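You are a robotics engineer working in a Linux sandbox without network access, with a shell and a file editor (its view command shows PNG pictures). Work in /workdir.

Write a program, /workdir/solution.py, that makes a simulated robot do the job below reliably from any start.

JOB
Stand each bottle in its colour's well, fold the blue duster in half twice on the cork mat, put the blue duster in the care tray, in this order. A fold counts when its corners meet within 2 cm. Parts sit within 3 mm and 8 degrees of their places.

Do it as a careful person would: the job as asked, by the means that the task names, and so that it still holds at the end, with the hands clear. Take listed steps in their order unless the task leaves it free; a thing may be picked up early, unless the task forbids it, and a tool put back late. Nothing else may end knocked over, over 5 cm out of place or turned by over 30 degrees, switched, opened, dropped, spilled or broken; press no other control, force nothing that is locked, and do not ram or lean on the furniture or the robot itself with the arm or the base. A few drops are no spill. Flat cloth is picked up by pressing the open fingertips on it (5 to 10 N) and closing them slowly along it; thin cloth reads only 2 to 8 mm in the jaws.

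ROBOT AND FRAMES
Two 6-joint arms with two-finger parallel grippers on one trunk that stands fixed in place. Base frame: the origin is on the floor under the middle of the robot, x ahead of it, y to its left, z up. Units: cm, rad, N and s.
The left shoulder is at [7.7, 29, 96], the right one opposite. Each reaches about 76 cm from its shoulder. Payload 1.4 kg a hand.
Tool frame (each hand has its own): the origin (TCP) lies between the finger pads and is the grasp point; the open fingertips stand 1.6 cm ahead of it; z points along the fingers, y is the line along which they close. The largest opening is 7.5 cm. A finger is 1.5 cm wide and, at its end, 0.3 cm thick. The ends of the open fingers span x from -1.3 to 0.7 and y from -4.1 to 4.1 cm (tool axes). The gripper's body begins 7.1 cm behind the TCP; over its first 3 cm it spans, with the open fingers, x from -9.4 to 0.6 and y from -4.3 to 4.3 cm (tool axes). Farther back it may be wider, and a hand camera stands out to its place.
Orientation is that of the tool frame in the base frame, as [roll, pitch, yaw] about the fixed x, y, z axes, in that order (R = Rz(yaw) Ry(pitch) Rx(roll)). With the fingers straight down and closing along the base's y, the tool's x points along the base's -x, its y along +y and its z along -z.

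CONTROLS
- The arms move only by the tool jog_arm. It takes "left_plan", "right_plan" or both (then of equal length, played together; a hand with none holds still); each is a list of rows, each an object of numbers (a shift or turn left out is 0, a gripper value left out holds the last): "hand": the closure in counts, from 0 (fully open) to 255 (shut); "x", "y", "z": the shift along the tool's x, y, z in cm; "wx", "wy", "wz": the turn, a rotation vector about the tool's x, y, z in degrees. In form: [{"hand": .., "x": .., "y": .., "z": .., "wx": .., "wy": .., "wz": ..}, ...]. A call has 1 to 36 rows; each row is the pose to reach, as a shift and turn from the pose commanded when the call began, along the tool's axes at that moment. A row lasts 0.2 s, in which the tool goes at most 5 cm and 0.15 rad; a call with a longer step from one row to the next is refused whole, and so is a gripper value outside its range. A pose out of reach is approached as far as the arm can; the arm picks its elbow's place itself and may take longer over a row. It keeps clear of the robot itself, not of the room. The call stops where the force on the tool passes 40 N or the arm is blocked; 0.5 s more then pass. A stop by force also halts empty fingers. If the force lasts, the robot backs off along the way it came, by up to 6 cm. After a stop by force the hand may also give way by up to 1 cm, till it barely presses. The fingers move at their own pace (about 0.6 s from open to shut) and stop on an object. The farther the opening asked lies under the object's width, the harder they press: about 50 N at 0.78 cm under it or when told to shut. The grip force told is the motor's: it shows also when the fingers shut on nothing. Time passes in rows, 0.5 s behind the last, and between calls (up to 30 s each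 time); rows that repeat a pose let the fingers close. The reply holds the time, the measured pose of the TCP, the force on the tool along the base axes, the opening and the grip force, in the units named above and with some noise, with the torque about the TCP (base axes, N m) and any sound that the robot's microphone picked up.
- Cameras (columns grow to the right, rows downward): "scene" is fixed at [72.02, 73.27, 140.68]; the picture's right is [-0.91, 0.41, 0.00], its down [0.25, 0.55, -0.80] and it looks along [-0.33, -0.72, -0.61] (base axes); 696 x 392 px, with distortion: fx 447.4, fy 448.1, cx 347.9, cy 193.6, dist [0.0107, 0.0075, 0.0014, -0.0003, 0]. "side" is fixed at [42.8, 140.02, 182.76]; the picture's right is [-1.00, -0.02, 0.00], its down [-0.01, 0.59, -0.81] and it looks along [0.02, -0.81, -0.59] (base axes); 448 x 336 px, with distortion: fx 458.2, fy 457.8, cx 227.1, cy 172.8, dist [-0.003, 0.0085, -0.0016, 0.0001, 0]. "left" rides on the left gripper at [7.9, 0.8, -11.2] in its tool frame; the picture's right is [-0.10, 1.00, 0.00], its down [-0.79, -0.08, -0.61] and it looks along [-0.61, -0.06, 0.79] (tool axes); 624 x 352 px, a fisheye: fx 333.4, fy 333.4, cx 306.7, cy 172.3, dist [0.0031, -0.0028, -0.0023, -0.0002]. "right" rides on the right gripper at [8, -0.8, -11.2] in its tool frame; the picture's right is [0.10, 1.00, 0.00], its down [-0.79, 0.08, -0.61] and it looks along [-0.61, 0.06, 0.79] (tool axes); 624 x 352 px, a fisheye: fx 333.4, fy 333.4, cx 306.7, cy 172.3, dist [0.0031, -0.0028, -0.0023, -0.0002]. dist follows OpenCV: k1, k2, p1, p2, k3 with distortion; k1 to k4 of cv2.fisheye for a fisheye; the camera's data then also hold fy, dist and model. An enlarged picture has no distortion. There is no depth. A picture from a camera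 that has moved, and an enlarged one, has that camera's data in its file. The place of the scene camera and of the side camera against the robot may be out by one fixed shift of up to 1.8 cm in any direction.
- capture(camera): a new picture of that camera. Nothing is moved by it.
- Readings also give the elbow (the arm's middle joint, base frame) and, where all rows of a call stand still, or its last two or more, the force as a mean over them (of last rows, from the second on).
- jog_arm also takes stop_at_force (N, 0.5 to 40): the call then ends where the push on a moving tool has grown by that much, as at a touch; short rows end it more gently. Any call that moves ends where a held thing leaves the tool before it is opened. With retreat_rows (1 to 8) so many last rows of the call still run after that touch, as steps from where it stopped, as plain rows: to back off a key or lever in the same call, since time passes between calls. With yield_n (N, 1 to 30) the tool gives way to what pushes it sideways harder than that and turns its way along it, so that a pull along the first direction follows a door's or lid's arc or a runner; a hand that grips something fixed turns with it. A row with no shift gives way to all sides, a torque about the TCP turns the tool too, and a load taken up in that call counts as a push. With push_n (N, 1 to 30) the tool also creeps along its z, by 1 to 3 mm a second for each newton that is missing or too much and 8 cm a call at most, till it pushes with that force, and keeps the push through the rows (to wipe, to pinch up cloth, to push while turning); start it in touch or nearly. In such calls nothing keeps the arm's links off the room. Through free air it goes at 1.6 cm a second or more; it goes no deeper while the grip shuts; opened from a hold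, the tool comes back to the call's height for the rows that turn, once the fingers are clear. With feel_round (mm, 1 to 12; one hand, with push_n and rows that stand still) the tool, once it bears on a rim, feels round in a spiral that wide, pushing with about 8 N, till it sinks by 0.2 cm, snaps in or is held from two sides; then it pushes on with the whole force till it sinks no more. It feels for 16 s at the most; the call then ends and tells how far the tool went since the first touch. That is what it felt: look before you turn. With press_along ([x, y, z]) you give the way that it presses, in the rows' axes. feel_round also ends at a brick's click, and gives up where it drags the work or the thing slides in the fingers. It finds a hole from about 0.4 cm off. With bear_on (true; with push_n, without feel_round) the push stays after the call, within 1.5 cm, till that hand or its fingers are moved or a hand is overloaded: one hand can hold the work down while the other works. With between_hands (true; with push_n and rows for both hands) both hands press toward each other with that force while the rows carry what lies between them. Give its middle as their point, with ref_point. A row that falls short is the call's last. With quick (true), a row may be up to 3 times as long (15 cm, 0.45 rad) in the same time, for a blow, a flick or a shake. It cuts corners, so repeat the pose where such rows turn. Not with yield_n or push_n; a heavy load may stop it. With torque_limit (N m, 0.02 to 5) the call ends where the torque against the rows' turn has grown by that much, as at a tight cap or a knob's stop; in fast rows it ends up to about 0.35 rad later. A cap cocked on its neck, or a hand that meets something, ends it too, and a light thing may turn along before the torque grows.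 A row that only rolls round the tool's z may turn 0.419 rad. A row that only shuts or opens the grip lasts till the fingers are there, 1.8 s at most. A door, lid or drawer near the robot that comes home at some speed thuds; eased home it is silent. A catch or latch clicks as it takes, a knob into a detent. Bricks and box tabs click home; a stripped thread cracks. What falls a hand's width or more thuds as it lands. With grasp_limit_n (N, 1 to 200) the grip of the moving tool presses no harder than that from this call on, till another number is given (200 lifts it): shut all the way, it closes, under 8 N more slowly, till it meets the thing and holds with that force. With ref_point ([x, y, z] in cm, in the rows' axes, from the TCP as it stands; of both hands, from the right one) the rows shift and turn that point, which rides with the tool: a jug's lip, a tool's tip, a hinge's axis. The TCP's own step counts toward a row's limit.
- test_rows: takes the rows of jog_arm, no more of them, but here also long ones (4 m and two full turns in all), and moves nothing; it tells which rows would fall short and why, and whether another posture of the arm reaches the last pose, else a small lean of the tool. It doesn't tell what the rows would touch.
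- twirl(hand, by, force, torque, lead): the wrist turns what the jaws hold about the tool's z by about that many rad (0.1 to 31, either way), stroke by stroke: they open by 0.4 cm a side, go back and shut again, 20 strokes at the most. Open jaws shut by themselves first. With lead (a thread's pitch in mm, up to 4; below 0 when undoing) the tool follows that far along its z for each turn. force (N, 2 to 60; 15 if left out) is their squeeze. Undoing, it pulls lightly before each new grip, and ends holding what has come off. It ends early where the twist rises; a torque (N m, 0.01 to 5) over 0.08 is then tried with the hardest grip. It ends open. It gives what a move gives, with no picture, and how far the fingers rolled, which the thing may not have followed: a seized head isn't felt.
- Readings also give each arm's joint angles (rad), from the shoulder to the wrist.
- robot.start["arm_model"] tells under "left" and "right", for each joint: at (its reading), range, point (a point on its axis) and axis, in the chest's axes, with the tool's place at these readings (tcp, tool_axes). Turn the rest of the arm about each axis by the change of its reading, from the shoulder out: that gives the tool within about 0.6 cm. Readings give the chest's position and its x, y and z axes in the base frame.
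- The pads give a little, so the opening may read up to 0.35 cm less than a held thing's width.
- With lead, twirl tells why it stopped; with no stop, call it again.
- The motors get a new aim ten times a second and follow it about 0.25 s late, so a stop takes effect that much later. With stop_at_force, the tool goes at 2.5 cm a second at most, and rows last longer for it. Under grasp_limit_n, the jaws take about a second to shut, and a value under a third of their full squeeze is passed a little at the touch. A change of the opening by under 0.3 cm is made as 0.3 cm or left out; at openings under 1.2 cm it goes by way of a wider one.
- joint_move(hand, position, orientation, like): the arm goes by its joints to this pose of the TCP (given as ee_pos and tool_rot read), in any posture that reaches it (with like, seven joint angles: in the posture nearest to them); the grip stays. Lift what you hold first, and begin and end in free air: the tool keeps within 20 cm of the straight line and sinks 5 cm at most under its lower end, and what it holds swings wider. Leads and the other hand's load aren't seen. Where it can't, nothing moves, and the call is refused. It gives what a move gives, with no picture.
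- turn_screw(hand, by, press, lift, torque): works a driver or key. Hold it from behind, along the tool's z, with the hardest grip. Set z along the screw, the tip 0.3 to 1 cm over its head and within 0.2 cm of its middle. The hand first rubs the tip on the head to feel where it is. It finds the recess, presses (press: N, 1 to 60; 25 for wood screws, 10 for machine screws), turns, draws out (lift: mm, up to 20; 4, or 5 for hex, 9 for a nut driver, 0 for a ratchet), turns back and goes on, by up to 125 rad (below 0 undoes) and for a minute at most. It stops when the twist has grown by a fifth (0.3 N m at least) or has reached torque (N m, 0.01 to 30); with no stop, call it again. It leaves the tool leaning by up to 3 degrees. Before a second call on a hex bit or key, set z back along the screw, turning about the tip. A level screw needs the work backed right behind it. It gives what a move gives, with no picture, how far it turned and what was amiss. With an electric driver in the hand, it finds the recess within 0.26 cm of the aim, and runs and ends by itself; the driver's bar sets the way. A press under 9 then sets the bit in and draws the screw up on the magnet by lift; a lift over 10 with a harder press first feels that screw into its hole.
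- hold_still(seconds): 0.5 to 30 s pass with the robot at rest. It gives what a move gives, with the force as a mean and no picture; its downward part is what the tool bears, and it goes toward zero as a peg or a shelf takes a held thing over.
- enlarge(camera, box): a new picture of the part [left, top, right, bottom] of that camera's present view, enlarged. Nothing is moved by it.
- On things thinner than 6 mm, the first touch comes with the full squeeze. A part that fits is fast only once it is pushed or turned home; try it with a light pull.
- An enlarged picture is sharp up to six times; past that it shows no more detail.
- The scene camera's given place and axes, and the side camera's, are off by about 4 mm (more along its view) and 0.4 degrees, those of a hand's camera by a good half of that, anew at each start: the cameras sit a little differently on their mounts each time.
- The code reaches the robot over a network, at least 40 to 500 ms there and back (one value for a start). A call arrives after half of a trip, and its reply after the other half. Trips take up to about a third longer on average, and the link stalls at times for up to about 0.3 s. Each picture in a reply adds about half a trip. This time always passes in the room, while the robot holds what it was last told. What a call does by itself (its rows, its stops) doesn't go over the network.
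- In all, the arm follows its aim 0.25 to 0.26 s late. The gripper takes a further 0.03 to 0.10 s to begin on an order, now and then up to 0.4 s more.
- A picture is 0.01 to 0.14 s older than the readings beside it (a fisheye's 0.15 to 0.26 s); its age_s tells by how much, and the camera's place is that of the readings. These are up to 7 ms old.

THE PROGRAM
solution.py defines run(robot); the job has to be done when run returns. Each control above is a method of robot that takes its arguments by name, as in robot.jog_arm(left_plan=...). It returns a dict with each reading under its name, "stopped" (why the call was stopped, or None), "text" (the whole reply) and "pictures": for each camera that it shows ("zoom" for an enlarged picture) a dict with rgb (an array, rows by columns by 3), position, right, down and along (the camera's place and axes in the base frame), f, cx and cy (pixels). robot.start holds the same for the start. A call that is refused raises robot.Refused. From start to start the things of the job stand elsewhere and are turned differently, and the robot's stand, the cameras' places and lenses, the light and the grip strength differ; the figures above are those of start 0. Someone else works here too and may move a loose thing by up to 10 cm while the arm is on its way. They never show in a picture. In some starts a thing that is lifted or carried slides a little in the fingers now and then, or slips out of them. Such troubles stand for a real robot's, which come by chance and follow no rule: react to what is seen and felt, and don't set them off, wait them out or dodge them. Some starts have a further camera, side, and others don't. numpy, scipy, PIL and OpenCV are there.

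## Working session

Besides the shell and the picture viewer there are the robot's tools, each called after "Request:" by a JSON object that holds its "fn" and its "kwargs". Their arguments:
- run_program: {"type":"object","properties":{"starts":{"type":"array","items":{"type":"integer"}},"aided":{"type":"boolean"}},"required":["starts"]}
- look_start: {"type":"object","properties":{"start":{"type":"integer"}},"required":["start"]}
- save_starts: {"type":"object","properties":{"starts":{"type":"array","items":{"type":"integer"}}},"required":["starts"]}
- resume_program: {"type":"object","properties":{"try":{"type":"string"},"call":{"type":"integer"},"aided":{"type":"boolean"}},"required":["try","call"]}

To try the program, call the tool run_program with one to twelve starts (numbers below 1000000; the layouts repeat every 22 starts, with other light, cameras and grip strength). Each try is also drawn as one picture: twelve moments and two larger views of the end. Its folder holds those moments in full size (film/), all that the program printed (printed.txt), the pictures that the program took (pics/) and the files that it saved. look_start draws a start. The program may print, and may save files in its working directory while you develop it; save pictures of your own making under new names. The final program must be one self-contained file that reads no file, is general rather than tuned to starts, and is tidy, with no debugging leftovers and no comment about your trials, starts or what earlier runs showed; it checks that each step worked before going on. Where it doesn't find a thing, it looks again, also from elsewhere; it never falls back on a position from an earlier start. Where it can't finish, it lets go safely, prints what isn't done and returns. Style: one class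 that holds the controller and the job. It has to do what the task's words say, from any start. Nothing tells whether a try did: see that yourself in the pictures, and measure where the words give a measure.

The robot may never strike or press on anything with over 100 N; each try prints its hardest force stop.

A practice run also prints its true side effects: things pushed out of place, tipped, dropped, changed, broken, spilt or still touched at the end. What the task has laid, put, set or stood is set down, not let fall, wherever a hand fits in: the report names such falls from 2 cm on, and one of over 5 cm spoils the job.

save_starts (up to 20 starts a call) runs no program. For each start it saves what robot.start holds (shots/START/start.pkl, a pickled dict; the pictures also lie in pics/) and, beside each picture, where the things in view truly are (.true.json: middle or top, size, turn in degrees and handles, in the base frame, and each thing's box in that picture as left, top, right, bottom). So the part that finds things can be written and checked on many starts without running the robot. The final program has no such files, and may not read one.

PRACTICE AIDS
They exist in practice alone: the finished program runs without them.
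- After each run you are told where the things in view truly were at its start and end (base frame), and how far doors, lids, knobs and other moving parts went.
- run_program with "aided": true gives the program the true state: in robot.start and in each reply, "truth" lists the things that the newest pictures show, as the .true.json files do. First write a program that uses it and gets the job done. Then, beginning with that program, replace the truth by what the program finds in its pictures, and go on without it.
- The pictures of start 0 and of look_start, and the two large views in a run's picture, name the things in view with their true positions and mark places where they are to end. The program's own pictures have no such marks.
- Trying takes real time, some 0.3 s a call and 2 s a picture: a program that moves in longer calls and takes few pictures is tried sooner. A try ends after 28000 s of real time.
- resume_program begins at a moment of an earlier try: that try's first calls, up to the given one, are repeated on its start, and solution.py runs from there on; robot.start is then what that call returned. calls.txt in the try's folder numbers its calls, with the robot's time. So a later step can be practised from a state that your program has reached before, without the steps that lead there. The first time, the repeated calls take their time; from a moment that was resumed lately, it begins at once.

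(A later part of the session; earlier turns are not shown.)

```bash
cd /workdir; for s in 232 233 234 235 236 237 238 239 240 241 246 250; do echo "=== $s"; grep -E "VARIANT|BOTTLES done|BOX|OP |EXP (survey2|gathered|tray|laid3)|HALVES|RIMS|HUNG|Unfinished|Traceback" runs/095_start$s/log.txt | cut -c1-200; done
```

```text
=== 232
VARIANT {mat: (drag, (0, 2.40), tuck), tray: ((0, 2.40))}
BOTTLES done 147.10
BOX 0 None None [-6.51 -9.  ] 0.00 [11.11 17.4 ] 0.83 [3.11 1.7  1.21 1.49] 153.30
  #143 t193.7 jog_arm n=6 {'stop_at_force': 6} l [27.86, 29.89, 109.69] F[0.3, -1.1, 0.2] w0.26 | r [27.95, 6.3, 110.3] F[0.6, 0.2, -0.6] w0.16 STOP stopped in row 4 (right hand): the force on the too
HUNG span 23.5 left w0.26 corner1 d2.9 right w0.16 corner3 d1.1
BOX 0 left None [ -9.35 -13.07] -8.26 [21.7  24.13] 0.82 [-1.26 -0.25  7.65  3.29] 207.10
HUNG span 39.3 left w0.18 corner2 d3.2 right w0.13 corner0 d1.0
BOX 0 right None [ -9.97 -21.1 ] -6.58 [15.89 33.68] 0.73 [ 0.77 -0.75  5.25  6.95] 253.10
  #188 t276.5 jog_arm n=6 {'stop_at_force': 6} l [27.63, 32.21, 109.6] F[-0.6, -1.0, -0.4] w0.18 | r [27.92, 4.52, 109.83] F[-0.3, -2.3, -2.4] w0.13 STOP stopped in row 4 (right hand): the force on th
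HUNG span 28.0 left w0.18 corner1 d1.0 right w0.13 corner0 d0.9
BOX 0 None 0 [-14.08 -19.09] -2.58 [28.97 28.85] 1.00 [0.03 1.35 0.58 0.63] 291.90
HALVES left 7.33 6.57 0.77
HALVES right 7.27 7.10 0.17
BOX 1 None 1 [ -9.79 -20.03] 0.91 [14.64 29.54] 1.01 [0.2  0.75 0.24 0.15] 336.90
HALVES left 7.13 6.07 1.07
RIMS 7.50 6.90 0.60
BOX 2 None None [-7.02  0.81] -39.29 [18.5 11.5] 0.80 [ 4.3  -0.49  1.88  1.97] 391.60
EXP survey2 ((7.50, -11.50, 1.00), (2.10, 3.80, 0.10), (10.10, 2.20, 1.10), (7.30, 4.00, 3.00)) d [ 3.3  5.2  8.2 13.9 15.5 16.2] 3D [ 6.  16.2]
OP drag
EXP laid3 ((2.20, -8.80, 0.10), (-6.90, 2.70, 0.10), (-1.00, -0.80, 2.70), (-4.30, 1.00, 4.20)) d [ 3.1  3.8  6.9  8.6 11.8 14.7] 3D [ 5.1 14.7]
BOX 2 None None [ -5.16 -13.61] 45.00 [11.73 19.09] 0.84 [1.6 0.7 2.3 2.8] 419.90
EXP survey2 ((2.30, -9.00, 0.10), (-6.90, 2.80, 0.10), (-0.80, -0.70, 2.30), (-4.10, 1.00, 4.10)) d [ 3.3  3.7  7.   8.9 11.9 15. ] 3D [ 5.2 15. ]
  #288 t456.6 jog_arm n=6 {'stop_at_force': 6} l [28.51, 26.78, 109.52] F[0.6, -1.1, 0.8] w0.27 | r [27.72, 8.98, 110.03] F[0.4, 0.7, 0.2] w0.16 STOP stopped in row 3 (right hand): the force on the to
HUNG span 17.9 left w0.27 corner3 d11.2 right w0.16 corner3 d10.6
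BOX 0 left None [-17.29  -6.62] -39.89 [28.43 24.9 ] 0.89 [ 5.51  0.16  5.92 -0.03] 470.30
BOX 0 None None [-17.39  -6.26] -41.19 [28.59 25.29] 0.87 [7.08 0.37 6.29 0.13] 479.50
HUNG span 0.0 left w0.16 corner1 d0.2
BOX 0 left None [ -8.78 -18.77] 26.56 [22.05 15.38] 0.90 [3.75 0.33 1.72 1.72] 522.80
HUNG span 39.9 left w0.16 corner1 d0.5 right w0.2 corner3 d0.9
BOX 0 right None [  2.98 -22.83] 42.14 [27.43 26.09] 0.74 [-0.03 13.08  0.53 -0.99] 562.90
  #358 t584.7 jog_arm n=6 {'stop_at_force': 6} l [28.48, 31.15, 108.98] F[-0.4, -0.7, -0.1] w0.2 | r [28.18, 5.66, 109.84] F[-0.5, -0.4, 0.3] w0.2 STOP stopped in row 3 (right hand): the force on the 
HUNG span 26.2 left w0.2 corner2 d1.0 right w0.2 corner3 d1.1
BOX 0 None 0 [-15.28 -18.89] -3.33 [29.09 29.3 ] 1.00 [1.16 0.45 0.29 0.61] 599.60
BOX 0 None 0 [-15.19 -18.89] -3.15 [28.98 29.27] 1.00 [1.24 0.3  0.22 0.54] 619.50
  #398 t646.2 jog_arm n=16 {'push_n': 7, 'grasp_limit_n': 200} l [49.22, 30.31, 76.09] F[0.9, -0.2, 0.1] w0.66 STOP stopped in row 15 (left hand): the held thing left the tool; the commanded pose is n
HALVES left 6.43 6.53 -0.10
HALVES right 7.80 6.70 1.10
BOX 1 None 1 [ -9.9  -20.48] 0.00 [14.4 29.6] 1.00 [0.42 0.28 0.99 0.42] 685.80
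HALVES left 6.50 7.03 -0.53
RIMS 6.30 5.80 0.50
BOX 2 None None [-6.4  -6.66] -1.02 [15.43 16.07] 0.93 [1.63 1.61 0.67 1.55] 740.50
EXP survey2 ((7.60, 9.20, 1.00), (6.60, 6.00, 0.10), (10.10, 5.40, 0.80), (7.50, 8.80, 0.80)) d [0.4 2.9 3.4 3.6 4.3 4.5] 3D [3.  4.6]
OP drag
EXP laid3 ((-1.70, 1.70, 1.10), (-2.40, -1.30, 0.10), (1.00, -1.90, 0.80), (-1.70, 1.30, 0.90)) d [0.4 2.7 3.1 3.5 4.2 4.5] 3D [2.8 4.5]
BOX 2 None None [-15.37 -14.28] 0.00 [15.5 16. ] 0.95 [1.77 1.49 0.42 1.7 ] 765.40
EXP survey2 ((-1.70, 1.70, 1.00), (-2.40, -1.30, 0.10), (1.00, -1.80, 0.80), (-1.70, 1.30, 0.90)) d [0.4 2.7 3.1 3.4 4.1 4.4] 3D [2.8 4.4]
OP (0, 2.40)
EXP gathered ((-2.20, 1.90, 1.50), (-4.10, -0.80, 0.10), (-1.30, 0.20, 0.30), (-2.40, 1.40, 0.90)) d [0.5 1.6 1.9 2.8 3.  3.3] 3D [1.7 3.6]
BOX 2 None None [-16.17 -13.88] 0.00 [15.6 16.2] 0.93 [1.84 1.13 1.27 1.7 ] 790.70
EXP survey2 ((-3.30, 3.00, 1.50), (-3.30, -0.60, 0.10), (0.00, 0.00, 0.60), (-3.30, 2.40, 1.00)) d [0.6 3.  3.4 3.6 4.1 4.5] 3D [3.1 4.5]
OP tuck
BOX 2 None None [-15.9 -13.6] 0.00 [15.7 16.2] 0.92 [2.05 1.06 1.27 1.84] 810.60
EXP survey2 ((-3.10, 3.40, 1.40), (-3.00, -0.40, 0.10), (0.10, 0.10, 0.10), (-3.20, 2.40, 1.00)) d [1.  2.8 3.1 3.8 4.  4.6] 3D [2.9 4.8]
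BOX tray [-2.21  0.54] 13.57 [15.69 15.81] 0.95 [0.9  0.56 1.41 0.95] 840.60
EXP tray ((-8.20, -33.30, 2.10), (-6.80, -33.70, 0.40), (-4.80, -35.00, 1.10), (-8.20, -33.90, 1.50)) d [0.6 1.4 1.5 2.4 3.6 3.8] 3D [1.8 3.9]
OP (0, 2.40)
EXP gathered ((-6.70, -33.40, 2.40), (-6.70, -33.30, 0.90), (-5.00, -34.00, 1.20), (-7.00, -33.90, 1.10)) d [0.1 0.6 0.7 1.8 1.8 2. ] 3D [1.4 2.2]
BOX tray [-1.84  1.73] 9.46 [15.68 15.45] 0.95 [1.07 0.65 0.95 0.79] 861.50
EXP tray ((-6.10, -32.90, 1.60), (-5.80, -32.90, 0.40), (-4.00, -34.20, 0.90), (-6.80, -32.70, 1.20)) d [0.3 0.7 1.  2.2 2.5 3.2] 3D [1.2 3.2]
OP None
=== 233
VARIANT {mat: ((0, 2.40), drag, (0, 3.20)), tray: ((0, 3.20))}
  #18 t28.9 jog_arm n=14  r [53.31, -38.7, 88.51] F[0.2, -0.3, -0.5] w5.99 STOP stopped in row 13 (right hand): the arm was blocked; the commanded pose is now the measured one LEANT the right forearm 
  #27 t39.1 jog_arm n=1 {'grasp_limit_n': 40} r [58.93, -38.07, 80.29] F[0.6, 0.4, 0.5] w2.33 STOP stopped in row 1 (right hand): the force on the tool passed its limit at 40 N (the readings are from 
  #34 t54.3 jog_arm n=14  r [54.39, -38.95, 90.01] F[1.2, -0.8, -0.5] w5.96 STOP stopped in row 13 (right hand): the arm was blocked; the commanded pose is now the measured one LEANT the right forearm
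  #40 t66.7 jog_arm n=14  r [54.83, -38.85, 90.21] F[0.5, -0.2, -0.1] w5.96 STOP stopped in row 13 (right hand): the arm was blocked; the commanded pose is now the measured one LEANT the right forearm
  #66 t115.1 jog_arm n=14  r [55.81, -40.06, 90.56] F[1.3, -0.4, -0.1] w5.96 STOP stopped in row 14 (right hand): the arm was blocked; the commanded pose is now the measured one LEANT the right forear
  #78 t139.9 jog_arm n=14  r [55.31, -38.36, 87.32] F[-0.5, -0.6, -0.5] w6.07 STOP stopped in row 14 (right hand): the arm was blocked (forearm on something outside); the commanded pose is now the mea
  #112 t206.0 jog_arm n=14  r [55.08, -38.38, 87.07] F[0.6, 0.3, 0.8] w5.96 STOP stopped in row 14 (right hand): the arm was blocked; the commanded pose is now the measured one LEANT the right forearm
  #124 t230.6 jog_arm n=14  r [56.27, -38.1, 87.92] F[1.4, 0.0, -0.2] w5.96 STOP stopped in row 14 (right hand): the arm was blocked; the commanded pose is now the measured one LEANT the right forearm
  #130 t242.6 jog_arm n=14  r [57.24, -39.28, 87.01] F[0.3, -0.7, 0.6] w5.96 STOP stopped in row 14 (right hand): the arm was blocked; the commanded pose is now the measured one LEANT the right forear
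  #142 t267.8 jog_arm n=14  r [53.99, -38.98, 90.11] F[-0.2, 0.0, -0.2] w5.96 STOP stopped in row 13 (right hand): the arm was blocked; the commanded pose is now the measured one LEANT the right forea
  #158 t295.8 jog_arm n=20  r [54.46, -40.17, 89.53] F[1.2, 0.3, -0.2] w5.96 STOP stopped in row 20 (right hand): the arm was blocked; the commanded pose is now the measured one LEANT the right forear
  #170 t322.2 jog_arm n=14  r [56.13, -38.07, 86.81] F[-0.1, -0.6, -0.2] w5.96 STOP stopped in row 14 (right hand): the arm was blocked; the commanded pose is now the measured one LEANT the right fore
Traceback (most recent call last):
job.Unfinished: a bottle could not be stood in its well
=== 234
VARIANT {mat: (drag, (1.50, 2.60), (0, 2.60)), tray: ((1.50, 2.60), (0, 2.60))}
BOTTLES done 170.00
BOX 0 None None [-13.  -16.6] 0.00 [10.6  20.15] 0.86 [1.95 1.27 2.37 3.11] 175.90
HUNG span 0.0 left w0.28 corner1 d3.0
BOX 0 left None [-2.05 -7.97] 5.44 [12.71 12.67] 0.85 [3.51 1.8  1.55 0.06] 218.10
  #178 t281.0 jog_arm n=6  l [59.4, 17.47, 77.28] F[0.1, 0.4, -0.2] w4.5 | r [54.22, 16.0, 81.74] F[1.0, -0.5, -0.3] w4.52 STOP stopped in row 3 (left hand): the arm was blocked (hand on the other arm
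BOX 0 None None [-6.29 -5.18] -25.14 [16.23 15.7 ] 0.78 [1.17 0.02 2.47 3.95] 285.40
HUNG span 0.0 left w0.18 corner3 d5.1
BOX 0 left None [-15.07   0.45] -43.39 [19.3 12.5] 0.79 [2.31 0.96 4.63 0.42] 336.30
  #227 t375.8 jog_arm n=6 {'stop_at_force': 6} l [28.36, 26.61, 109.25] F[0.7, -1.3, -0.4] w0.18 | r [28.24, 0.9, 110.12] F[0.2, 1.0, -0.1] w0.14 STOP stopped in row 4 (right hand): the force on the t
HUNG span 26.2 left w0.18 corner3 d6.3 right w0.14 corner2 d0.9
BOX 0 right None [-16.45 -13.58] -16.77 [25.59 25.23] 0.85 [ 1.77 -0.77  4.43  3.24] 390.20
  #246 t416.4 jog_arm n=6 {'stop_at_force': 6} l [28.82, 26.42, 108.61] F[-0.5, 0.0, -0.7] w0.22 | r [29.29, 0.24, 110.38] F[-0.2, -0.6, -1.1] w0.14 STOP stopped in row 4 (right hand): the force on th
HUNG span 26.6 left w0.22 corner1 d0.9 right w0.14 corner2 d1.0
BOX 0 None 0 [-18.84 -18.68] 0.97 [29.47 29.16] 1.00 [0.14 0.96 1.17 0.3 ] 432.00
BOX 0 None 0 [-18.93 -18.6 ] 0.49 [29.35 29.24] 0.99 [0.03 1.   0.69 0.23] 455.70
  #284 t484.6 jog_arm n=16 {'push_n': 7, 'grasp_limit_n': 200} l [48.48, 26.52, 76.11] F[0.5, -0.9, 0.3] w0.56 STOP stopped in row 15 (left hand): the held thing left the tool; the commanded pose is n
  #286 t495.2 jog_arm n=16 {'push_n': 7, 'grasp_limit_n': 200} r [48.96, 2.87, 76.86] F[0.4, 0.1, -0.5] w0.48 STOP stopped in row 15 (right hand): the held thing left the tool; the commanded pose is n
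HALVES left 6.33 6.53 -0.20
HALVES right 6.43 6.80 -0.37
BOX 1 None 1 [-12.72 -20.3 ] 2.09 [14.44 29.63] 0.99 [0.45 1.09 0.18 0.3 ] 528.80
HALVES left 6.00 6.77 -0.77
RIMS 4.70 7.40 -2.70
BOX 1 None None [-14.78 -17.8 ] 0.64 [14.74 23.26] 0.97 [0.32 1.09 0.69 1.02] 578.20
  #356 t618.5 jog_arm n=6 {'stop_at_force': 6} l [42.96, 25.0, 85.71] F[-0.2, -0.4, -1.1] w0.18 | r [43.0, -0.43, 87.22] F[1.3, 0.5, -0.1] w0.22 STOP stopped in row 6 (right hand): the force on the to
HUNG again 25.57 (0.18, 0.22)
BOX 1 None 1 [-13.91 -19.28] 0.00 [14.6 30. ] 1.00 [0.99 0.71 0.99 0.85] 635.60
HALVES left 7.33 6.53 0.80
RIMS 6.10 7.40 -1.30
BOX 2 None 2 [-11.11  -5.93] 0.00 [15.8 14.4] 0.96 [1.13 1.7  0.42 0.57] 696.40
EXP survey2 ((3.30, 7.00, 0.10), (3.50, 5.70, 0.10), (5.30, 6.60, 0.30), (3.10, 7.80, 1.40)) d [0.8 1.3 2.  2.  2.1 2.5] 3D [1.5 2.7]
OP drag
EXP laid3 ((-4.60, -0.90, 0.10), (-3.30, -1.80, 0.10), (-3.30, -1.90, 0.60), (-5.40, -0.70, 1.40)) d [0.1 0.8 1.6 1.6 2.4 2.4] 3D [1.5 2.7]
BOX 2 None 2 [-20.38 -13.93] -4.57 [15.67 14.52] 0.97 [0.63 1.51 0.4  1.2 ] 725.00
EXP survey2 ((-4.60, -0.80, 0.10), (-3.20, -1.70, 0.10), (-3.20, -1.70, 0.60), (-5.30, -0.50, 1.40)) d [0.  0.8 1.7 1.7 2.4 2.4] 3D [1.5 2.7]
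OP (1.50, 2.60)
EXP gathered ((-4.80, -1.10, 0.10), (-4.00, -1.70, 1.50), (-4.60, -1.40, 2.20), (-5.30, -2.00, 1.10)) d [0.4 0.7 0.9 1.  1.  1.3] 3D [1.4 2.1]
BOX 2 None 2 [-20.55 -13.49] -8.13 [15.27 14.48] 0.98 [0.36 1.44 0.32 1.  ] 750.10
EXP survey2 ((-4.40, -1.10, 0.10), (-2.90, -2.00, 0.10), (-3.00, -1.90, 1.10), (-4.60, -1.00, 0.70)) d [0.1 0.2 1.6 1.7 1.8 2. ] 3D [1.  2.1]
OP (0, 2.60)
EXP gathered ((-4.30, -1.70, 0.40), (-4.50, -1.90, 2.20), (-4.10, -1.60, 2.10), (-4.80, -2.10, 2.00)) d [0.2 0.3 0.4 0.5 0.6 0.9] 3D [0.5 1.8]
BOX 2 None 2 [-20.39 -13.36] -9.46 [14.78 14.59] 0.98 [0.55 1.01 0.3  1.04] 776.50
EXP survey2 ((-4.20, -1.40, 0.10), (-2.80, -2.40, 0.60), (-3.20, -2.00, 1.50), (-4.00, -1.20, 1.20)) d [0.3 0.6 1.1 1.2 1.7 1.7] 3D [1.1 1.8]
BOX tray [-1.54  1.49] 18.43 [16.03 15.56] 0.99 [0.54 0.54 1.05 0.78] 809.80
EXP tray ((-7.10, -31.50, 1.00), (-5.10, -32.50, 0.40), (-5.30, -32.40, 1.20), (-6.40, -32.00, 1.10)) d [0.2 0.9 1.2 1.4 2.  2.2] 3D [0.9 2.3]
OP (1.50, 2.60)
EXP gathered ((-5.40, -32.70, 1.40), (-5.70, -33.00, 1.40), (-6.50, -32.10, 1.70), (-6.70, -32.50, 1.30)) d [0.4 0.4 1.1 1.2 1.3 1.3] 3D [0.6 1.3]
BOX tray [-1.77  1.77] 14.04 [15.57 15.3 ] 1.00 [0.21 0.42 0.72 0.73] 849.10
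EXP tray ((-5.60, -31.90, 0.80), (-5.50, -32.30, 0.90), (-5.70, -32.10, 1.50), (-6.30, -31.90, 1.10)) d [0.2 0.3 0.4 0.6 0.7 0.9] 3D [0.7 0.9]
OP (0, 2.60)
EXP gathered ((-5.60, -32.90, 1.10), (-5.80, -32.90, 1.00), (-5.60, -32.70, 2.20), (-5.90, -32.80, 1.90)) d [0.1 0.2 0.2 0.3 0.3 0.3] 3D [0.4 1.2]
BOX tray [-1.65  1.7 ] 12.34 [15.55 15.32] 1.00 [0.05 0.48 0.47 0.6 ] 880.20
EXP tray ((-5.20, -32.50, 1.10), (-5.20, -32.70, 1.30), (-5.40, -32.50, 2.00), (-5.80, -32.20, 1.60)) d [0.2 0.2 0.3 0.5 0.7 0.8] 3D [0.6 0.9]
OP None
=== 235
VARIANT {mat: (drag, (0, 2.40), tuck), tray: ((0, 2.40))}
BOTTLES done 146.20
BOX 0 None None [ -0.05 -17.59] 27.65 [ 8.38 21.46] 0.86 [1.37 1.39 0.1  1.61] 152.50
  #128 t192.1 jog_arm n=6 {'stop_at_force': 6} l [28.93, 18.11, 109.43] F[-0.5, -1.9, -0.4] w0.22 | r [28.8, -13.05, 109.95] F[-0.4, 1.8, 0.3] w0.18 STOP stopped in row 5 (right hand): the force on th
HUNG span 30.2 left w0.22 corner1 d2.6 right w0.18 corner3 d4.6
BOX 0 left None [-3.39 -1.12] -43.31 [23.57 21.74] 0.71 [10.68 -1.76 -0.23  0.34] 205.70
  #155 t239.1 jog_arm n=6 {'stop_at_force': 6} l [28.96, 12.76, 109.43] F[0.0, -0.9, -1.3] w0.22 | r [28.45, -6.92, 109.76] F[1.0, 0.5, -0.3] w0.14 STOP stopped in row 3 (right hand): the force on the
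HUNG span 19.1 left w0.22 corner1 d3.2 right w0.14 corner2 d1.1
BOX 0 right None [-14.11 -12.09] -12.65 [24.91 25.04] 0.98 [ 2.15 -0.49  0.33  0.64] 253.30
  #176 t280.8 jog_arm n=6 {'stop_at_force': 6} l [28.6, 14.87, 109.62] F[-0.9, -0.5, -0.5] w0.18 | r [28.66, -11.27, 109.84] F[0.4, 0.6, -0.1] w0.14 STOP stopped in row 3 (right hand): the force on th
HUNG span 26.1 left w0.18 corner3 d0.7 right w0.14 corner2 d1.1
BOX 0 None 0 [-13.85 -18.95] 3.79 [29.23 29.38] 0.99 [0.22 0.73 1.91 0.06] 296.30
BOX 0 None 0 [-13.92 -18.92] 3.49 [29.19 29.41] 1.00 [0.22 0.72 1.77 0.07] 318.80
HALVES left 6.90 6.93 -0.03
HALVES right 6.90 6.93 -0.03
BOX 1 None 1 [ -9.76 -20.41] 0.00 [14.6 29.8] 1.00 [1.13 0.85 0.14 0.57] 382.80
HALVES left 6.83 6.60 0.23
RIMS 6.80 7.50 -0.70
BOX 2 None 2 [-7.78 -5.34] -12.09 [15.37 14.94] 0.96 [0.5  0.91 0.38 2.06] 451.40
EXP survey2 ((7.70, 5.30, 0.10), (8.60, 6.60, 0.90), (10.40, 5.60, 0.10), (8.50, 5.30, 0.10)) d [0.8 1.3 1.6 1.9 2.1 2.7] 3D [1.5 2.7]
OP drag
EXP laid3 ((-3.00, 0.40, 0.10), (-2.80, 1.70, 1.00), (-0.60, 0.80, 0.10), (-2.30, 0.50, 0.10)) d [0.7 1.3 1.3 1.7 2.4 2.4] 3D [1.6 2.5]
BOX 2 None 2 [-18.17 -11.33] -7.82 [15.64 15.  ] 0.96 [0.53 1.1  0.7  1.86] 478.50
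EXP survey2 ((-3.00, 0.40, 0.10), (-2.70, 1.80, 1.00), (-0.50, 0.90, 0.10), (-2.20, 0.60, 0.10)) d [0.8 1.3 1.4 1.7 2.4 2.5] 3D [1.6 2.5]
OP (0, 2.40)
EXP gathered ((-3.40, -0.50, 0.10), (-2.90, 0.60, 2.00), (-1.30, 1.20, 1.50), (-2.30, 0.60, 0.20)) d [0.6 1.2 1.2 1.6 1.7 2.7] 3D [1.7 3. ]
BOX 2 None 2 [-17.94 -10.8 ] -7.59 [15.25 14.73] 0.97 [1.12 0.91 0.68 1.48] 502.70
< truncated lines 163-442 >
... 0 left None [ -8.64 -14.54] -2.37 [16.73 24.98] 0.76 [-0.75 -0.76  5.21  6.01] 171.20
  #163 t221.7 jog_arm n=6 {'stop_at_force': 6} l [32.51, 13.78, 109.27] F[-0.2, 0.1, -1.1] w0.28 | r [32.57, -7.4, 109.81] F[-0.6, 1.7, -0.1] w0.1 STOP stopped in row 3 (right hand): the force on the 
HUNG span 20.4 left w0.28 corner1 d4.8 right w0.1 corner2 d0.3
BOX 0 right None [-17.19  -6.17] -26.91 [23.67 24.38] 0.83 [ 4.49 -0.88  5.91 -0.02] 235.10
  #182 t257.9 jog_arm n=6 {'stop_at_force': 6} l [32.52, 16.57, 108.87] F[0.2, -0.1, -0.9] w0.15 | r [32.83, -11.72, 109.5] F[-0.7, 0.7, -1.2] w0.07 STOP stopped in row 4 (left hand): the force on the
HUNG span 27.6 left w0.15 corner3 d0.4 right w0.07 corner2 d0.2
BOX 0 None 0 [-19.76 -19.46] 2.22 [29.25 29.27] 1.01 [0.24 0.41 0.2  0.21] 272.10
HALVES left 7.10 7.07 0.03
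HALVES right 7.10 7.40 -0.30
BOX 1 None 1 [-16.13 -19.87] 0.00 [14.4 29.6] 1.03 [0.14 0.42 0.14 0.14] 343.10
HALVES left 6.17 7.37 -1.20
RIMS 6.20 7.70 -1.50
BOX 2 None None [-14.53  -2.35] -19.65 [17.73 13.87] 0.90 [0.88 0.91 1.49 3.06] 391.90
EXP survey2 ((1.60, 7.80, 0.10), (1.90, 7.30, 1.30), (6.50, 4.10, 0.10), (3.30, 5.40, 0.10)) d [0.6 2.4 2.9 3.5 5.6 6.1] 3D [2.6 6.1]
OP drag
EXP laid3 ((-9.50, 2.90, 0.10), (-9.30, 2.30, 1.40), (-4.60, -0.80, 0.10), (-7.70, 0.50, 0.10)) d [0.6 2.4 3.  3.4 5.6 6.1] 3D [2.7 6.1]
BOX 2 None None [-26.47  -7.7 ] -18.10 [18.74 14.14] 0.92 [0.96 1.08 1.74 2.19] 417.40
EXP survey2 ((-9.50, 2.90, 0.10), (-9.30, 2.30, 1.30), (-4.60, -0.80, 0.10), (-7.70, 0.50, 0.10)) d [0.6 2.4 3.  3.4 5.6 6.1] 3D [2.7 6.1]
OP (0, 2.40)
EXP gathered ((-9.50, 2.90, 0.10), (-9.40, 2.40, 1.40), (-5.70, -0.30, 1.10), (-7.70, 0.60, 0.10)) d [0.5 2.2 2.5 2.9 4.6 5. ] 3D [2.4 5.1]
BOX 2 None None [-26.25  -8.65] -14.04 [18.56 14.23] 0.91 [1.18 1.18 1.57 2.42] 440.90
EXP survey2 ((-9.50, 2.90, 0.10), (-9.50, 2.50, 1.40), (-4.90, -0.30, 0.10), (-7.70, 0.60, 0.10)) d [0.4 2.6 2.9 2.9 5.4 5.6] 3D [2.9 5.6]
OP tuck
BOX 2 None None [-25.87  -7.76] -16.70 [18.75 14.08] 0.92 [1.03 1.18 1.41 2.48] 460.20
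EXP survey2 ((-9.10, 3.10, 0.10), (-8.80, 3.00, 1.30), (-4.00, -0.70, 0.10), (-6.80, 0.80, 0.10)) d [0.3 3.  3.2 3.3 6.1 6.4] 3D [3.2 6.4]
BOX tray [-3.17 -1.7 ] -6.01 [13.32 15.41] 0.93 [0.9  1.23 1.61 2.01] 497.50
EXP tray ((-7.40, -37.30, 2.20), (-7.40, -42.40, 2.60), (-5.30, -38.40, 2.00), (-9.00, -37.20, 1.10)) d [1.6 2.4 3.9 4.5 5.1 5.4] 3D [2.4 5.6]
OP (0, 2.40)
EXP gathered ((-7.10, -39.20, 2.50), (-7.50, -41.30, 2.20), (-5.70, -38.10, 2.20), (-8.20, -38.70, 1.00)) d [1.2 1.8 2.1 2.6 2.7 3.7] 3D [1.9 3.7]
BOX tray [-3.39 -1.89] -11.84 [13.11 15.18] 0.94 [-0.41  1.1   1.31  2.12] 517.90
EXP tray ((-6.90, -38.30, 2.40), (-7.30, -41.50, 2.10), (-5.40, -38.00, 2.30), (-9.20, -37.10, 1.10)) d [1.5 2.6 3.2 3.9 4.  4.8] 3D [2.9 4.9]
OP None
BOX 0 None None [-21.43 -52.76] -2.12 [17.3  16.26] 0.87 [0.87 3.19 2.64 1.25] 526.80
HUNG span 0.0 right w0.7 corner3 d5.5
BOX 0 None None [  0.75 -18.61] 7.91 [13.21 12.41] 0.85 [0.43 2.47 2.57 1.13] 578.00
  #412 t617.2 jog_arm n=8 {'stop_at_force': 6} l [33.05, 9.83, 109.48] F[0.0, -0.6, 0.2] w0.2 | r [32.71, -4.81, 109.78] F[0.0, 1.8, -0.3] w0.2 STOP stopped in row 4 (left hand): the force on the tool
HUNG span 13.3 left w0.2 corner3 d8.8 right w0.2 corner1 d15.6
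BOX 0 left None [ -3.28 -18.14] 44.37 [19.61 15.32] 0.84 [0.59 4.39 0.95 0.46] 629.70
  #431 t653.9 jog_arm n=6 {'stop_at_force': 6} l [32.07, 18.98, 109.41] F[0.5, -1.4, -1.8] w0.2 | r [32.48, -12.52, 109.78] F[-0.4, 0.4, -0.8] w0.15 STOP stopped in row 5 (right hand): the force on th
HUNG span 30.8 left w0.2 corner3 d9.0 right w0.15 corner2 d0.7
BOX 0 right None [-25.72  -9.87] -27.15 [25.44 29.15] 0.84 [ 7.75 -2.91  0.45  0.78] 666.80
BOX 0 None None [-25.65  -9.64] -27.90 [24.85 28.92] 0.86 [ 7.29 -2.03  0.46  0.83] 675.50
HUNG span 40.1 left w0.25 corner0 d1.0 right w0.2 corner2 d0.4
BOX 0 left None [-10.09 -17.51] 11.23 [14.62 30.38] 0.75 [-1.52 -0.05  7.43  6.24] 718.40
  #482 t739.1 jog_arm n=6 {'stop_at_force': 6} l [32.34, 16.86, 109.29] F[-0.1, -0.1, -0.1] w0.2 | r [32.4, -10.88, 109.44] F[0.2, 0.4, -0.7] w0.2 STOP stopped in row 3 (right hand): the force on the 
HUNG span 27.0 left w0.2 corner0 d1.1 right w0.2 corner1 d0.6
BOX 0 right 0 [-22.23 -21.67] 0.00 [29.4 30.2] 0.97 [0.14 0.99 0.85 0.85] 751.20
BOX 0 None 0 [-22.23 -21.08] 0.00 [29.6 29.6] 0.99 [0.42 1.41 0.85 0.42] 759.60
HALVES left 6.97 6.37 0.60
HALVES right 7.47 7.07 0.40
BOX 1 None 1 [-16.13 -19.67] 0.00 [14.6 29.6] 1.01 [0.42 0.71 0.28 0.42] 824.40
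HALVES left 6.50 8.03 -1.53
RIMS 6.60 8.20 -1.60
BOX 2 None None [  0.97 -12.48] 42.66 [11.92 20.74] 0.73 [2.74 4.26 2.44 0.15] 886.90
EXP survey2 ((3.30, 4.00, 1.80), (2.70, 5.90, 1.90), (0.50, -12.50, 0.10), (-4.50, 6.90, 0.10)) d [ 2.   7.3  8.3 16.7 18.5 20. ] 3D [ 7.5 20. ]
HUNG span 0.0 right w0.15 corner2 d0.7
Traceback (most recent call last):
job.Unfinished: the duster could not be folded and put in the tray
=== 246
VARIANT {mat: ((0, 2.40), drag, (0, 3.20)), tray: ((0, 3.20))}
BOTTLES done 141.80
BOX 0 None None [  2.9  -11.34] 19.29 [ 8.37 19.97] 0.91 [0.06 0.91 1.77 0.81] 147.70
BOX 0 None None [  3.19 -11.56] 24.66 [ 8.79 20.06] 0.93 [0.29 1.2  1.08 0.84] 165.90
HUNG span 0.0 left w0.28 corner1 d5.1
BOX 0 left None [ -8.27 -15.25] 24.78 [18.08 11.12] 0.83 [1.03 2.55 3.11 1.53] 193.00
  #161 t219.8 jog_arm n=6 {'stop_at_force': 6} l [31.67, 34.7, 109.14] F[-1.5, -1.5, -0.6] w0.28 | r [31.86, 1.9, 110.2] F[-0.3, 1.9, -0.9] w0.07 STOP stopped in row 6 (right hand): the force on the t
HUNG span 32.3 left w0.28 corner1 d5.2 right w0.07 corner3 d0.7
BOX 0 right None [-18.45 -19.34] -5.99 [16.73 30.27] 0.71 [-0.75 -1.75  6.44  9.07] 231.60
HUNG span 41.3 left w0.1 corner3 d41.1 right w0.07 corner3 d0.5
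BOX 0 left None [-30.25 -27.59] -11.43 [24.13 13.97] 0.82 [-0.01  5.77  1.33  2.07] 264.50
BOX 0 None None [-26.91 -31.21] 19.80 [22.02 14.51] 0.80 [ 5.46 -0.14  2.74 -0.87] 317.20
BOX 0 None None [-26.88 -30.81] 19.20 [21.41 14.04] 0.82 [ 5.35 -0.24  2.75 -1.09] 357.70
BOX 0 None None [-27.3  -30.58] 16.77 [19.75 14.23] 0.81 [ 5.13 -0.21  1.81 -1.07] 393.60
BOX 0 None None [-27.36 -30.  ] 14.83 [18.93 12.83] 0.89 [ 3.85 -0.4   1.24 -0.69] 418.30
HUNG span 0.0 left w0.17 corner0 d13.5
BOX 0 left None [ -5.38 -10.29] -3.12 [13.09  9.31] 0.91 [-0.17  1.98  0.7   0.67] 463.40
BOX 0 None None [ -4.89 -12.71] 0.00 [17.06 11.6 ] 0.83 [0.18 4.85 0.57 1.84] 474.60
  #369 t512.5 jog_arm n=8 {'stop_at_force': 6} l [32.44, 24.83, 109.36] F[-0.9, -1.3, -0.1] w0.32 | r [31.81, 10.52, 110.03] F[-0.3, 0.4, -1.2] w0.38 STOP stopped in row 3 (right hand): the force on t
HUNG span 13.8 left w0.32 corner2 d0.3 right w0.38 corner3 d12.3
BOX 0 left None [ -5.68 -15.44] 11.69 [15.14 16.82] 0.90 [-0.66  1.6   0.59  2.77] 525.80
  #387 t548.3 jog_arm n=6 {'stop_at_force': 6} l [31.76, 28.05, 109.33] F[-0.3, -0.4, 0.2] w0.32 | r [31.77, 8.84, 109.99] F[-0.3, -0.3, -0.8] w0.17 STOP stopped in row 3 (right hand): the force on th
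HUNG span 18.6 left w0.32 corner2 d0.5 right w0.17 corner0 d0.9
BOX 0 right None [ -9.55 -18.59] 15.85 [24.62 15.61] 0.81 [-0.14  5.23  0.02  4.44] 560.50
  #405 t582.5 jog_arm n=6 {'stop_at_force': 6} l [31.97, 31.78, 109.18] F[1.3, -0.2, 0.7] w0.17 | r [32.19, 4.14, 109.68] F[1.6, 1.8, 1.1] w0.17 STOP stopped in row 4 (right hand): the force on the to
HUNG span 27.3 left w0.17 corner3 d0.6 right w0.17 corner0 d0.8
BOX 0 None 0 [-19.77 -19.42] -1.26 [29.35 29.39] 1.00 [0.31 1.48 0.61 0.34] 596.90
HALVES left 7.37 6.40 0.97
HALVES right 6.97 8.33 -1.37
BOX 1 None 1 [-15.97 -20.03] 0.00 [14.4 29.6] 0.99 [ 0.42  0.99 -0.    0.57] 642.30
HALVES left 7.13 6.53 0.60
RIMS 6.20 7.30 -1.10
BOX 2 None 2 [-12.17  -6.08] 0.00 [15.2 14.4] 0.98 [0.57 1.84 0.57 0.71] 697.10
EXP survey2 ((3.50, 7.20, 0.90), (0.70, 7.00, 2.10), (1.80, 8.40, 0.30), (3.30, 7.80, 0.60)) d [0.6 1.6 1.8 2.1 2.7 2.8] 3D [1.6 3.1]
OP (0, 2.40)
EXP gathered ((3.10, 7.50, 0.90), (-0.20, 6.80, 3.20), (2.80, 7.40, 0.80), (2.90, 7.40, 0.30)) d [0.1 0.2 0.3 3.1 3.2 3.4] 3D [0.5 4.3]
BOX 2 None 2 [-12.92  -5.02] -8.13 [15.07 14.54] 0.97 [0.7  1.58 0.64 0.92] 720.50
EXP survey2 ((4.20, 7.20, 0.80), (0.70, 6.80, 3.20), (3.10, 7.40, 0.90), (3.90, 7.20, 0.50)) d [0.3 0.8 1.1 2.5 3.2 3.5] 3D [0.9 4.3]
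OP drag
EXP laid3 ((-4.50, -0.50, 0.60), (-7.80, -0.60, 2.70), (-5.50, 0.60, 0.70), (-4.50, -0.10, 0.20)) d [0.4 1.2 1.5 2.6 3.3 3.3] 3D [1.3 4.2]
BOX 2 None 2 [-22.37 -12.08] -10.84 [15.16 15.23] 0.97 [0.42 1.46 0.84 1.37] 744.00
EXP survey2 ((-4.50, -0.50, 0.60), (-7.80, -0.60, 2.70), (-5.50, 0.60, 0.70), (-4.40, -0.10, 0.20)) d [0.4 1.3 1.5 2.6 3.3 3.4] 3D [1.4 4.2]
OP (0, 3.20)
EXP gathered ((-5.20, -0.40, 1.80), (-7.70, -1.80, 3.20), (-5.20, -0.20, 1.80), (-5.20, -0.40, 1.20)) d [0.  0.2 0.2 2.9 2.9 3. ] 3D [0.6 3.5]
BOX 2 None 2 [-21.47 -11.8 ] -10.78 [14.38 14.4 ] 0.96 [1.63 1.03 0.65 0.75] 767.00
EXP survey2 ((-4.50, -0.70, 1.50), (-7.40, -0.70, 3.20), (-5.00, -0.20, 1.90), (-4.60, -0.60, 1.40)) d [0.1 0.6 0.7 2.5 2.8 2.9] 3D [0.8 3.4]
BOX tray [-0.71  0.47] 10.71 [15.96 15.79] 0.93 [0.63 2.47 0.65 1.41] 795.90
EXP tray ((-3.10, -35.60, 0.70), (-6.10, -35.90, 2.40), (-4.50, -33.30, 0.90), (-3.70, -33.60, 0.70)) d [0.9 2.1 2.7 3.  3.1 3.3] 3D [2.1 3.7]
OP (0, 3.20)
EXP gathered ((-4.30, -35.40, 1.20), (-5.10, -36.00, 2.70), (-4.10, -34.70, 1.30), (-3.80, -34.70, 0.70)) d [0.3 0.7 0.9 1.  1.6 1.8] 3D [0.7 2.7]
BOX tray [-0.59  0.15] 5.53 [15.71 15.3 ] 0.93 [0.54 1.89 0.41 1.14] 825.60
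EXP tray ((-3.10, -35.80, 1.30), (-5.10, -35.60, 2.90), (-3.80, -34.40, 1.10), (-3.00, -34.50, 0.80)) d [0.8 1.3 1.6 1.8 2.  2.4] 3D [1.4 3.2]
OP None
=== 250
VARIANT {mat: (drag, (1.50, 2.60), (0, 2.60)), tray: ((1.50, 2.60), (0, 2.60))}
BOTTLES done 165.30
BOX 0 None None [  4.83 -11.85] 40.60 [ 8.81 21.5 ] 0.85 [0.64 3.51 1.55 0.26] 172.20
  #137 t212.2 jog_arm n=6 {'stop_at_force': 6} l [27.59, 20.42, 109.87] F[0.0, -0.4, -0.7] w0.38 | r [27.6, -5.36, 110.17] F[0.0, 0.3, -0.6] w0.23 STOP stopped in row 4 (right hand): the force on the 
HUNG span 26.4 left w0.38 corner1 d5.5 right w0.23 corner3 d3.8
BOX 0 left None [ -9.4  -14.28] -0.60 [16.1  25.65] 0.79 [ 1.89 -1.56  4.47  5.16] 225.30
  #156 t252.4 jog_arm n=6 {'stop_at_force': 6} l [27.49, 17.6, 110.04] F[-0.1, 0.2, -0.6] w0.35 | r [27.18, -0.19, 110.39] F[0.0, 0.3, -0.5] w0.2 STOP stopped in row 3 (right hand): the force on the t
HUNG span 18.7 left w0.35 corner1 d5.5 right w0.2 corner0 d0.9
BOX 0 right None [-18.18  -7.59] -21.64 [23.54 19.12] 0.87 [ 2.14 -0.48  5.82 -0.05] 265.60
  #175 t291.0 jog_arm n=6 {'stop_at_force': 6} l [27.29, 21.09, 109.64] F[0.3, -0.2, -0.4] w0.15 | r [27.9, -5.37, 110.26] F[1.6, -1.1, -0.6] w0.17 STOP stopped in row 4 (right hand): the force on the
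HUNG span 27.4 left w0.15 corner3 d0.4 right w0.17 corner0 d1.0
BOX 0 None 0 [-19.99 -19.49] 2.51 [29.41 29.18] 1.00 [0.52 0.61 0.3  0.25] 306.30
HALVES left 7.07 6.80 0.27
HALVES right 6.87 7.17 -0.30
BOX 1 None 1 [-16.18 -19.81] 0.00 [14.6 29.6] 1.00 [0.99 0.57 0.28 0.14] 357.30
HALVES left 6.27 7.70 -1.43
RIMS 6.60 6.70 -0.10
BOX 2 None 2 [-12.15  -6.08] -3.12 [14.66 14.57] 0.97 [0.39 1.14 0.76 0.66] 410.60
EXP survey2 ((3.40, 7.20, 0.10), (2.50, 7.50, 0.50), (1.60, 6.80, 0.10), (3.50, 6.20, 0.10)) d [0.9 1.  1.1 1.6 1.8 2. ] 3D [1. 2.]
OP drag
  #245 t428.4 jog_arm n=3  l [41.86, 7.34, 77.67] F[-0.1, -0.4, -0.2] w0.0 STOP stopped in row 3 (left hand): the held thing left the tool; the commanded pose is now the measured one
BOX 2 None 2 [-13.54  -5.68] -8.97 [14.71 14.43] 0.98 [0.35 0.92 1.16 1.13] 434.40
EXP survey2 ((3.30, 6.20, 0.10), (2.30, 6.40, 0.50), (1.60, 6.20, 0.10), (3.40, 5.30, 0.10)) d [0.7 0.9 1.  1.6 1.7 2. ] 3D [0.9 2. ]
OP (1.50, 2.60)
EXP gathered ((3.10, 6.30, 1.70), (2.10, 5.80, 2.40), (1.60, 5.70, 0.10), (1.90, 5.80, 0.10)) d [0.2 0.3 0.5 1.1 1.3 1.6] 3D [1.3 2.4]
BOX 2 None 2 [-13.41  -5.54] -10.62 [14.18 14.31] 0.98 [0.46 0.6  0.69 0.83] 457.50
EXP survey2 ((3.60, 6.00, 1.40), (3.00, 6.10, 1.60), (1.90, 5.70, 0.10), (2.20, 5.60, 0.10)) d [0.3 0.6 0.9 1.2 1.5 1.7] 3D [0.6 2.2]
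OP (0, 2.60)
EXP gathered ((3.50, 6.00, 1.50), (2.40, 5.50, 3.10), (2.10, 5.10, 0.10), (2.20, 5.10, 0.40)) d [0.1 0.4 0.5 1.2 1.6 1.7] 3D [1.9 3. ]
BOX 2 None 2 [-13.46  -5.36] -12.99 [14.16 14.32] 0.98 [0.73 0.57 0.69 0.79] 487.40
EXP survey2 ((4.30, 5.30, 1.50), (3.60, 5.20, 1.80), (2.40, 4.90, 0.10), (2.60, 4.90, 0.10)) d [0.2 0.7 1.  1.2 1.7 1.9] 3D [0.8 2.4]
BOX tray [-0.67  0.01] 8.97 [15.77 15.76] 0.97 [0.94 1.17 0.45 1.72] 519.60
EXP tray ((-3.20, -35.20, 0.80), (-3.40, -35.30, 1.00), (-5.60, -34.00, 0.40), (-4.10, -33.60, 0.40)) d [0.2 1.6 1.8 1.8 2.6 2.7] 3D [1.6 2.7]
OP (1.50, 2.60)
EXP gathered ((-3.20, -35.20, 0.80), (-3.40, -35.30, 1.00), (-5.60, -34.00, 0.40), (-4.10, -33.60, 0.40)) d [0.2 1.6 1.8 1.8 2.6 2.7] 3D [1.6 2.7]
BOX tray [-0.68 -0.16] 9.46 [15.77 15.82] 0.96 [0.97 1.17 0.49 1.77] 532.10
EXP tray ((-3.20, -35.20, 0.80), (-3.40, -35.30, 1.00), (-5.60, -34.00, 0.40), (-4.10, -33.60, 0.40)) d [0.2 1.6 1.8 1.8 2.6 2.7] 3D [1.6 2.7]
OP (0, 2.60)
EXP gathered ((-3.20, -35.20, 0.80), (-3.40, -35.30, 1.00), (-5.60, -34.00, 0.40), (-4.10, -33.60, 0.40)) d [0.2 1.6 1.8 1.8 2.6 2.7] 3D [1.6 2.7]
BOX tray [-0.68 -0.15] 9.27 [15.78 15.8 ] 0.97 [0.98 1.21 0.34 1.76] 545.00
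EXP tray ((-3.20, -35.20, 0.80), (-3.40, -35.30, 1.00), (-5.60, -34.00, 0.40), (-4.10, -33.60, 0.40)) d [0.2 1.6 1.8 1.8 2.6 2.7] 3D [1.6 2.7]
OP None
BOX 0 None None [-15.33 -54.14] 22.48 [18.67 17.37] 0.89 [2.72 2.88 1.89 0.14] 555.80
HUNG span 0.0 right w0.45 corner1 d6.6
BOX 0 None None [-7.08 -8.61] -45.00 [16.4  13.58] 0.86 [1.  0.4 4.4 2. ] 606.00
  #368 t646.1 jog_arm n=6 {'stop_at_force': 6} l [27.18, 17.82, 110.17] F[0.4, -1.8, 0.6] w0.17 | r [27.59, -2.63, 110.28] F[-0.4, 1.6, -0.4] w0.17 STOP stopped in row 3 (right hand): the force on the
HUNG span 20.6 left w0.17 corner2 d0.4 right w0.17 corner1 d17.5
BOX 0 left None [ -9.94 -20.5 ] -0.76 [15.23 23.04] 0.82 [-1.09  2.29  5.94  1.67] 658.70
  #388 t684.0 jog_arm n=6 {'stop_at_force': 6} l [26.64, 20.53, 110.06] F[-0.6, -0.5, -0.2] w0.17 | r [27.73, -2.96, 110.7] F[0.4, 1.0, -0.5] w0.23 STOP stopped in row 3 (right hand): the force on the
HUNG span 23.9 left w0.17 corner2 d0.4 right w0.23 corner3 d0.2
BOX 0 right None [-21.83 -15.72] -14.28 [27.72 28.33] 0.98 [1.17 0.19 1.23 0.05] 697.30
BOX 0 None 0 [-21.48 -16.49] -10.04 [28.6  28.31] 0.96 [1.57 1.05 1.95 0.17] 708.00
BOX 0 None None [-21.56 -16.38] -10.78 [28.58 27.88] 0.96 [1.45 1.07 2.3  0.11] 745.10
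  #441 t780.0 jog_arm n=6 {'stop_at_force': 6} l [27.17, 21.07, 110.07] F[-0.4, -1.1, -0.9] w0.2 | r [27.35, -4.95, 110.24] F[0.0, 1.0, -0.2] w0.15 STOP stopped in row 3 (right hand): the force on the
HUNG span 26.0 left w0.2 corner1 d1.2 right w0.15 corner0 d1.6
Traceback (most recent call last):
job.Unfinished: the duster could not be folded and put in the tray
```

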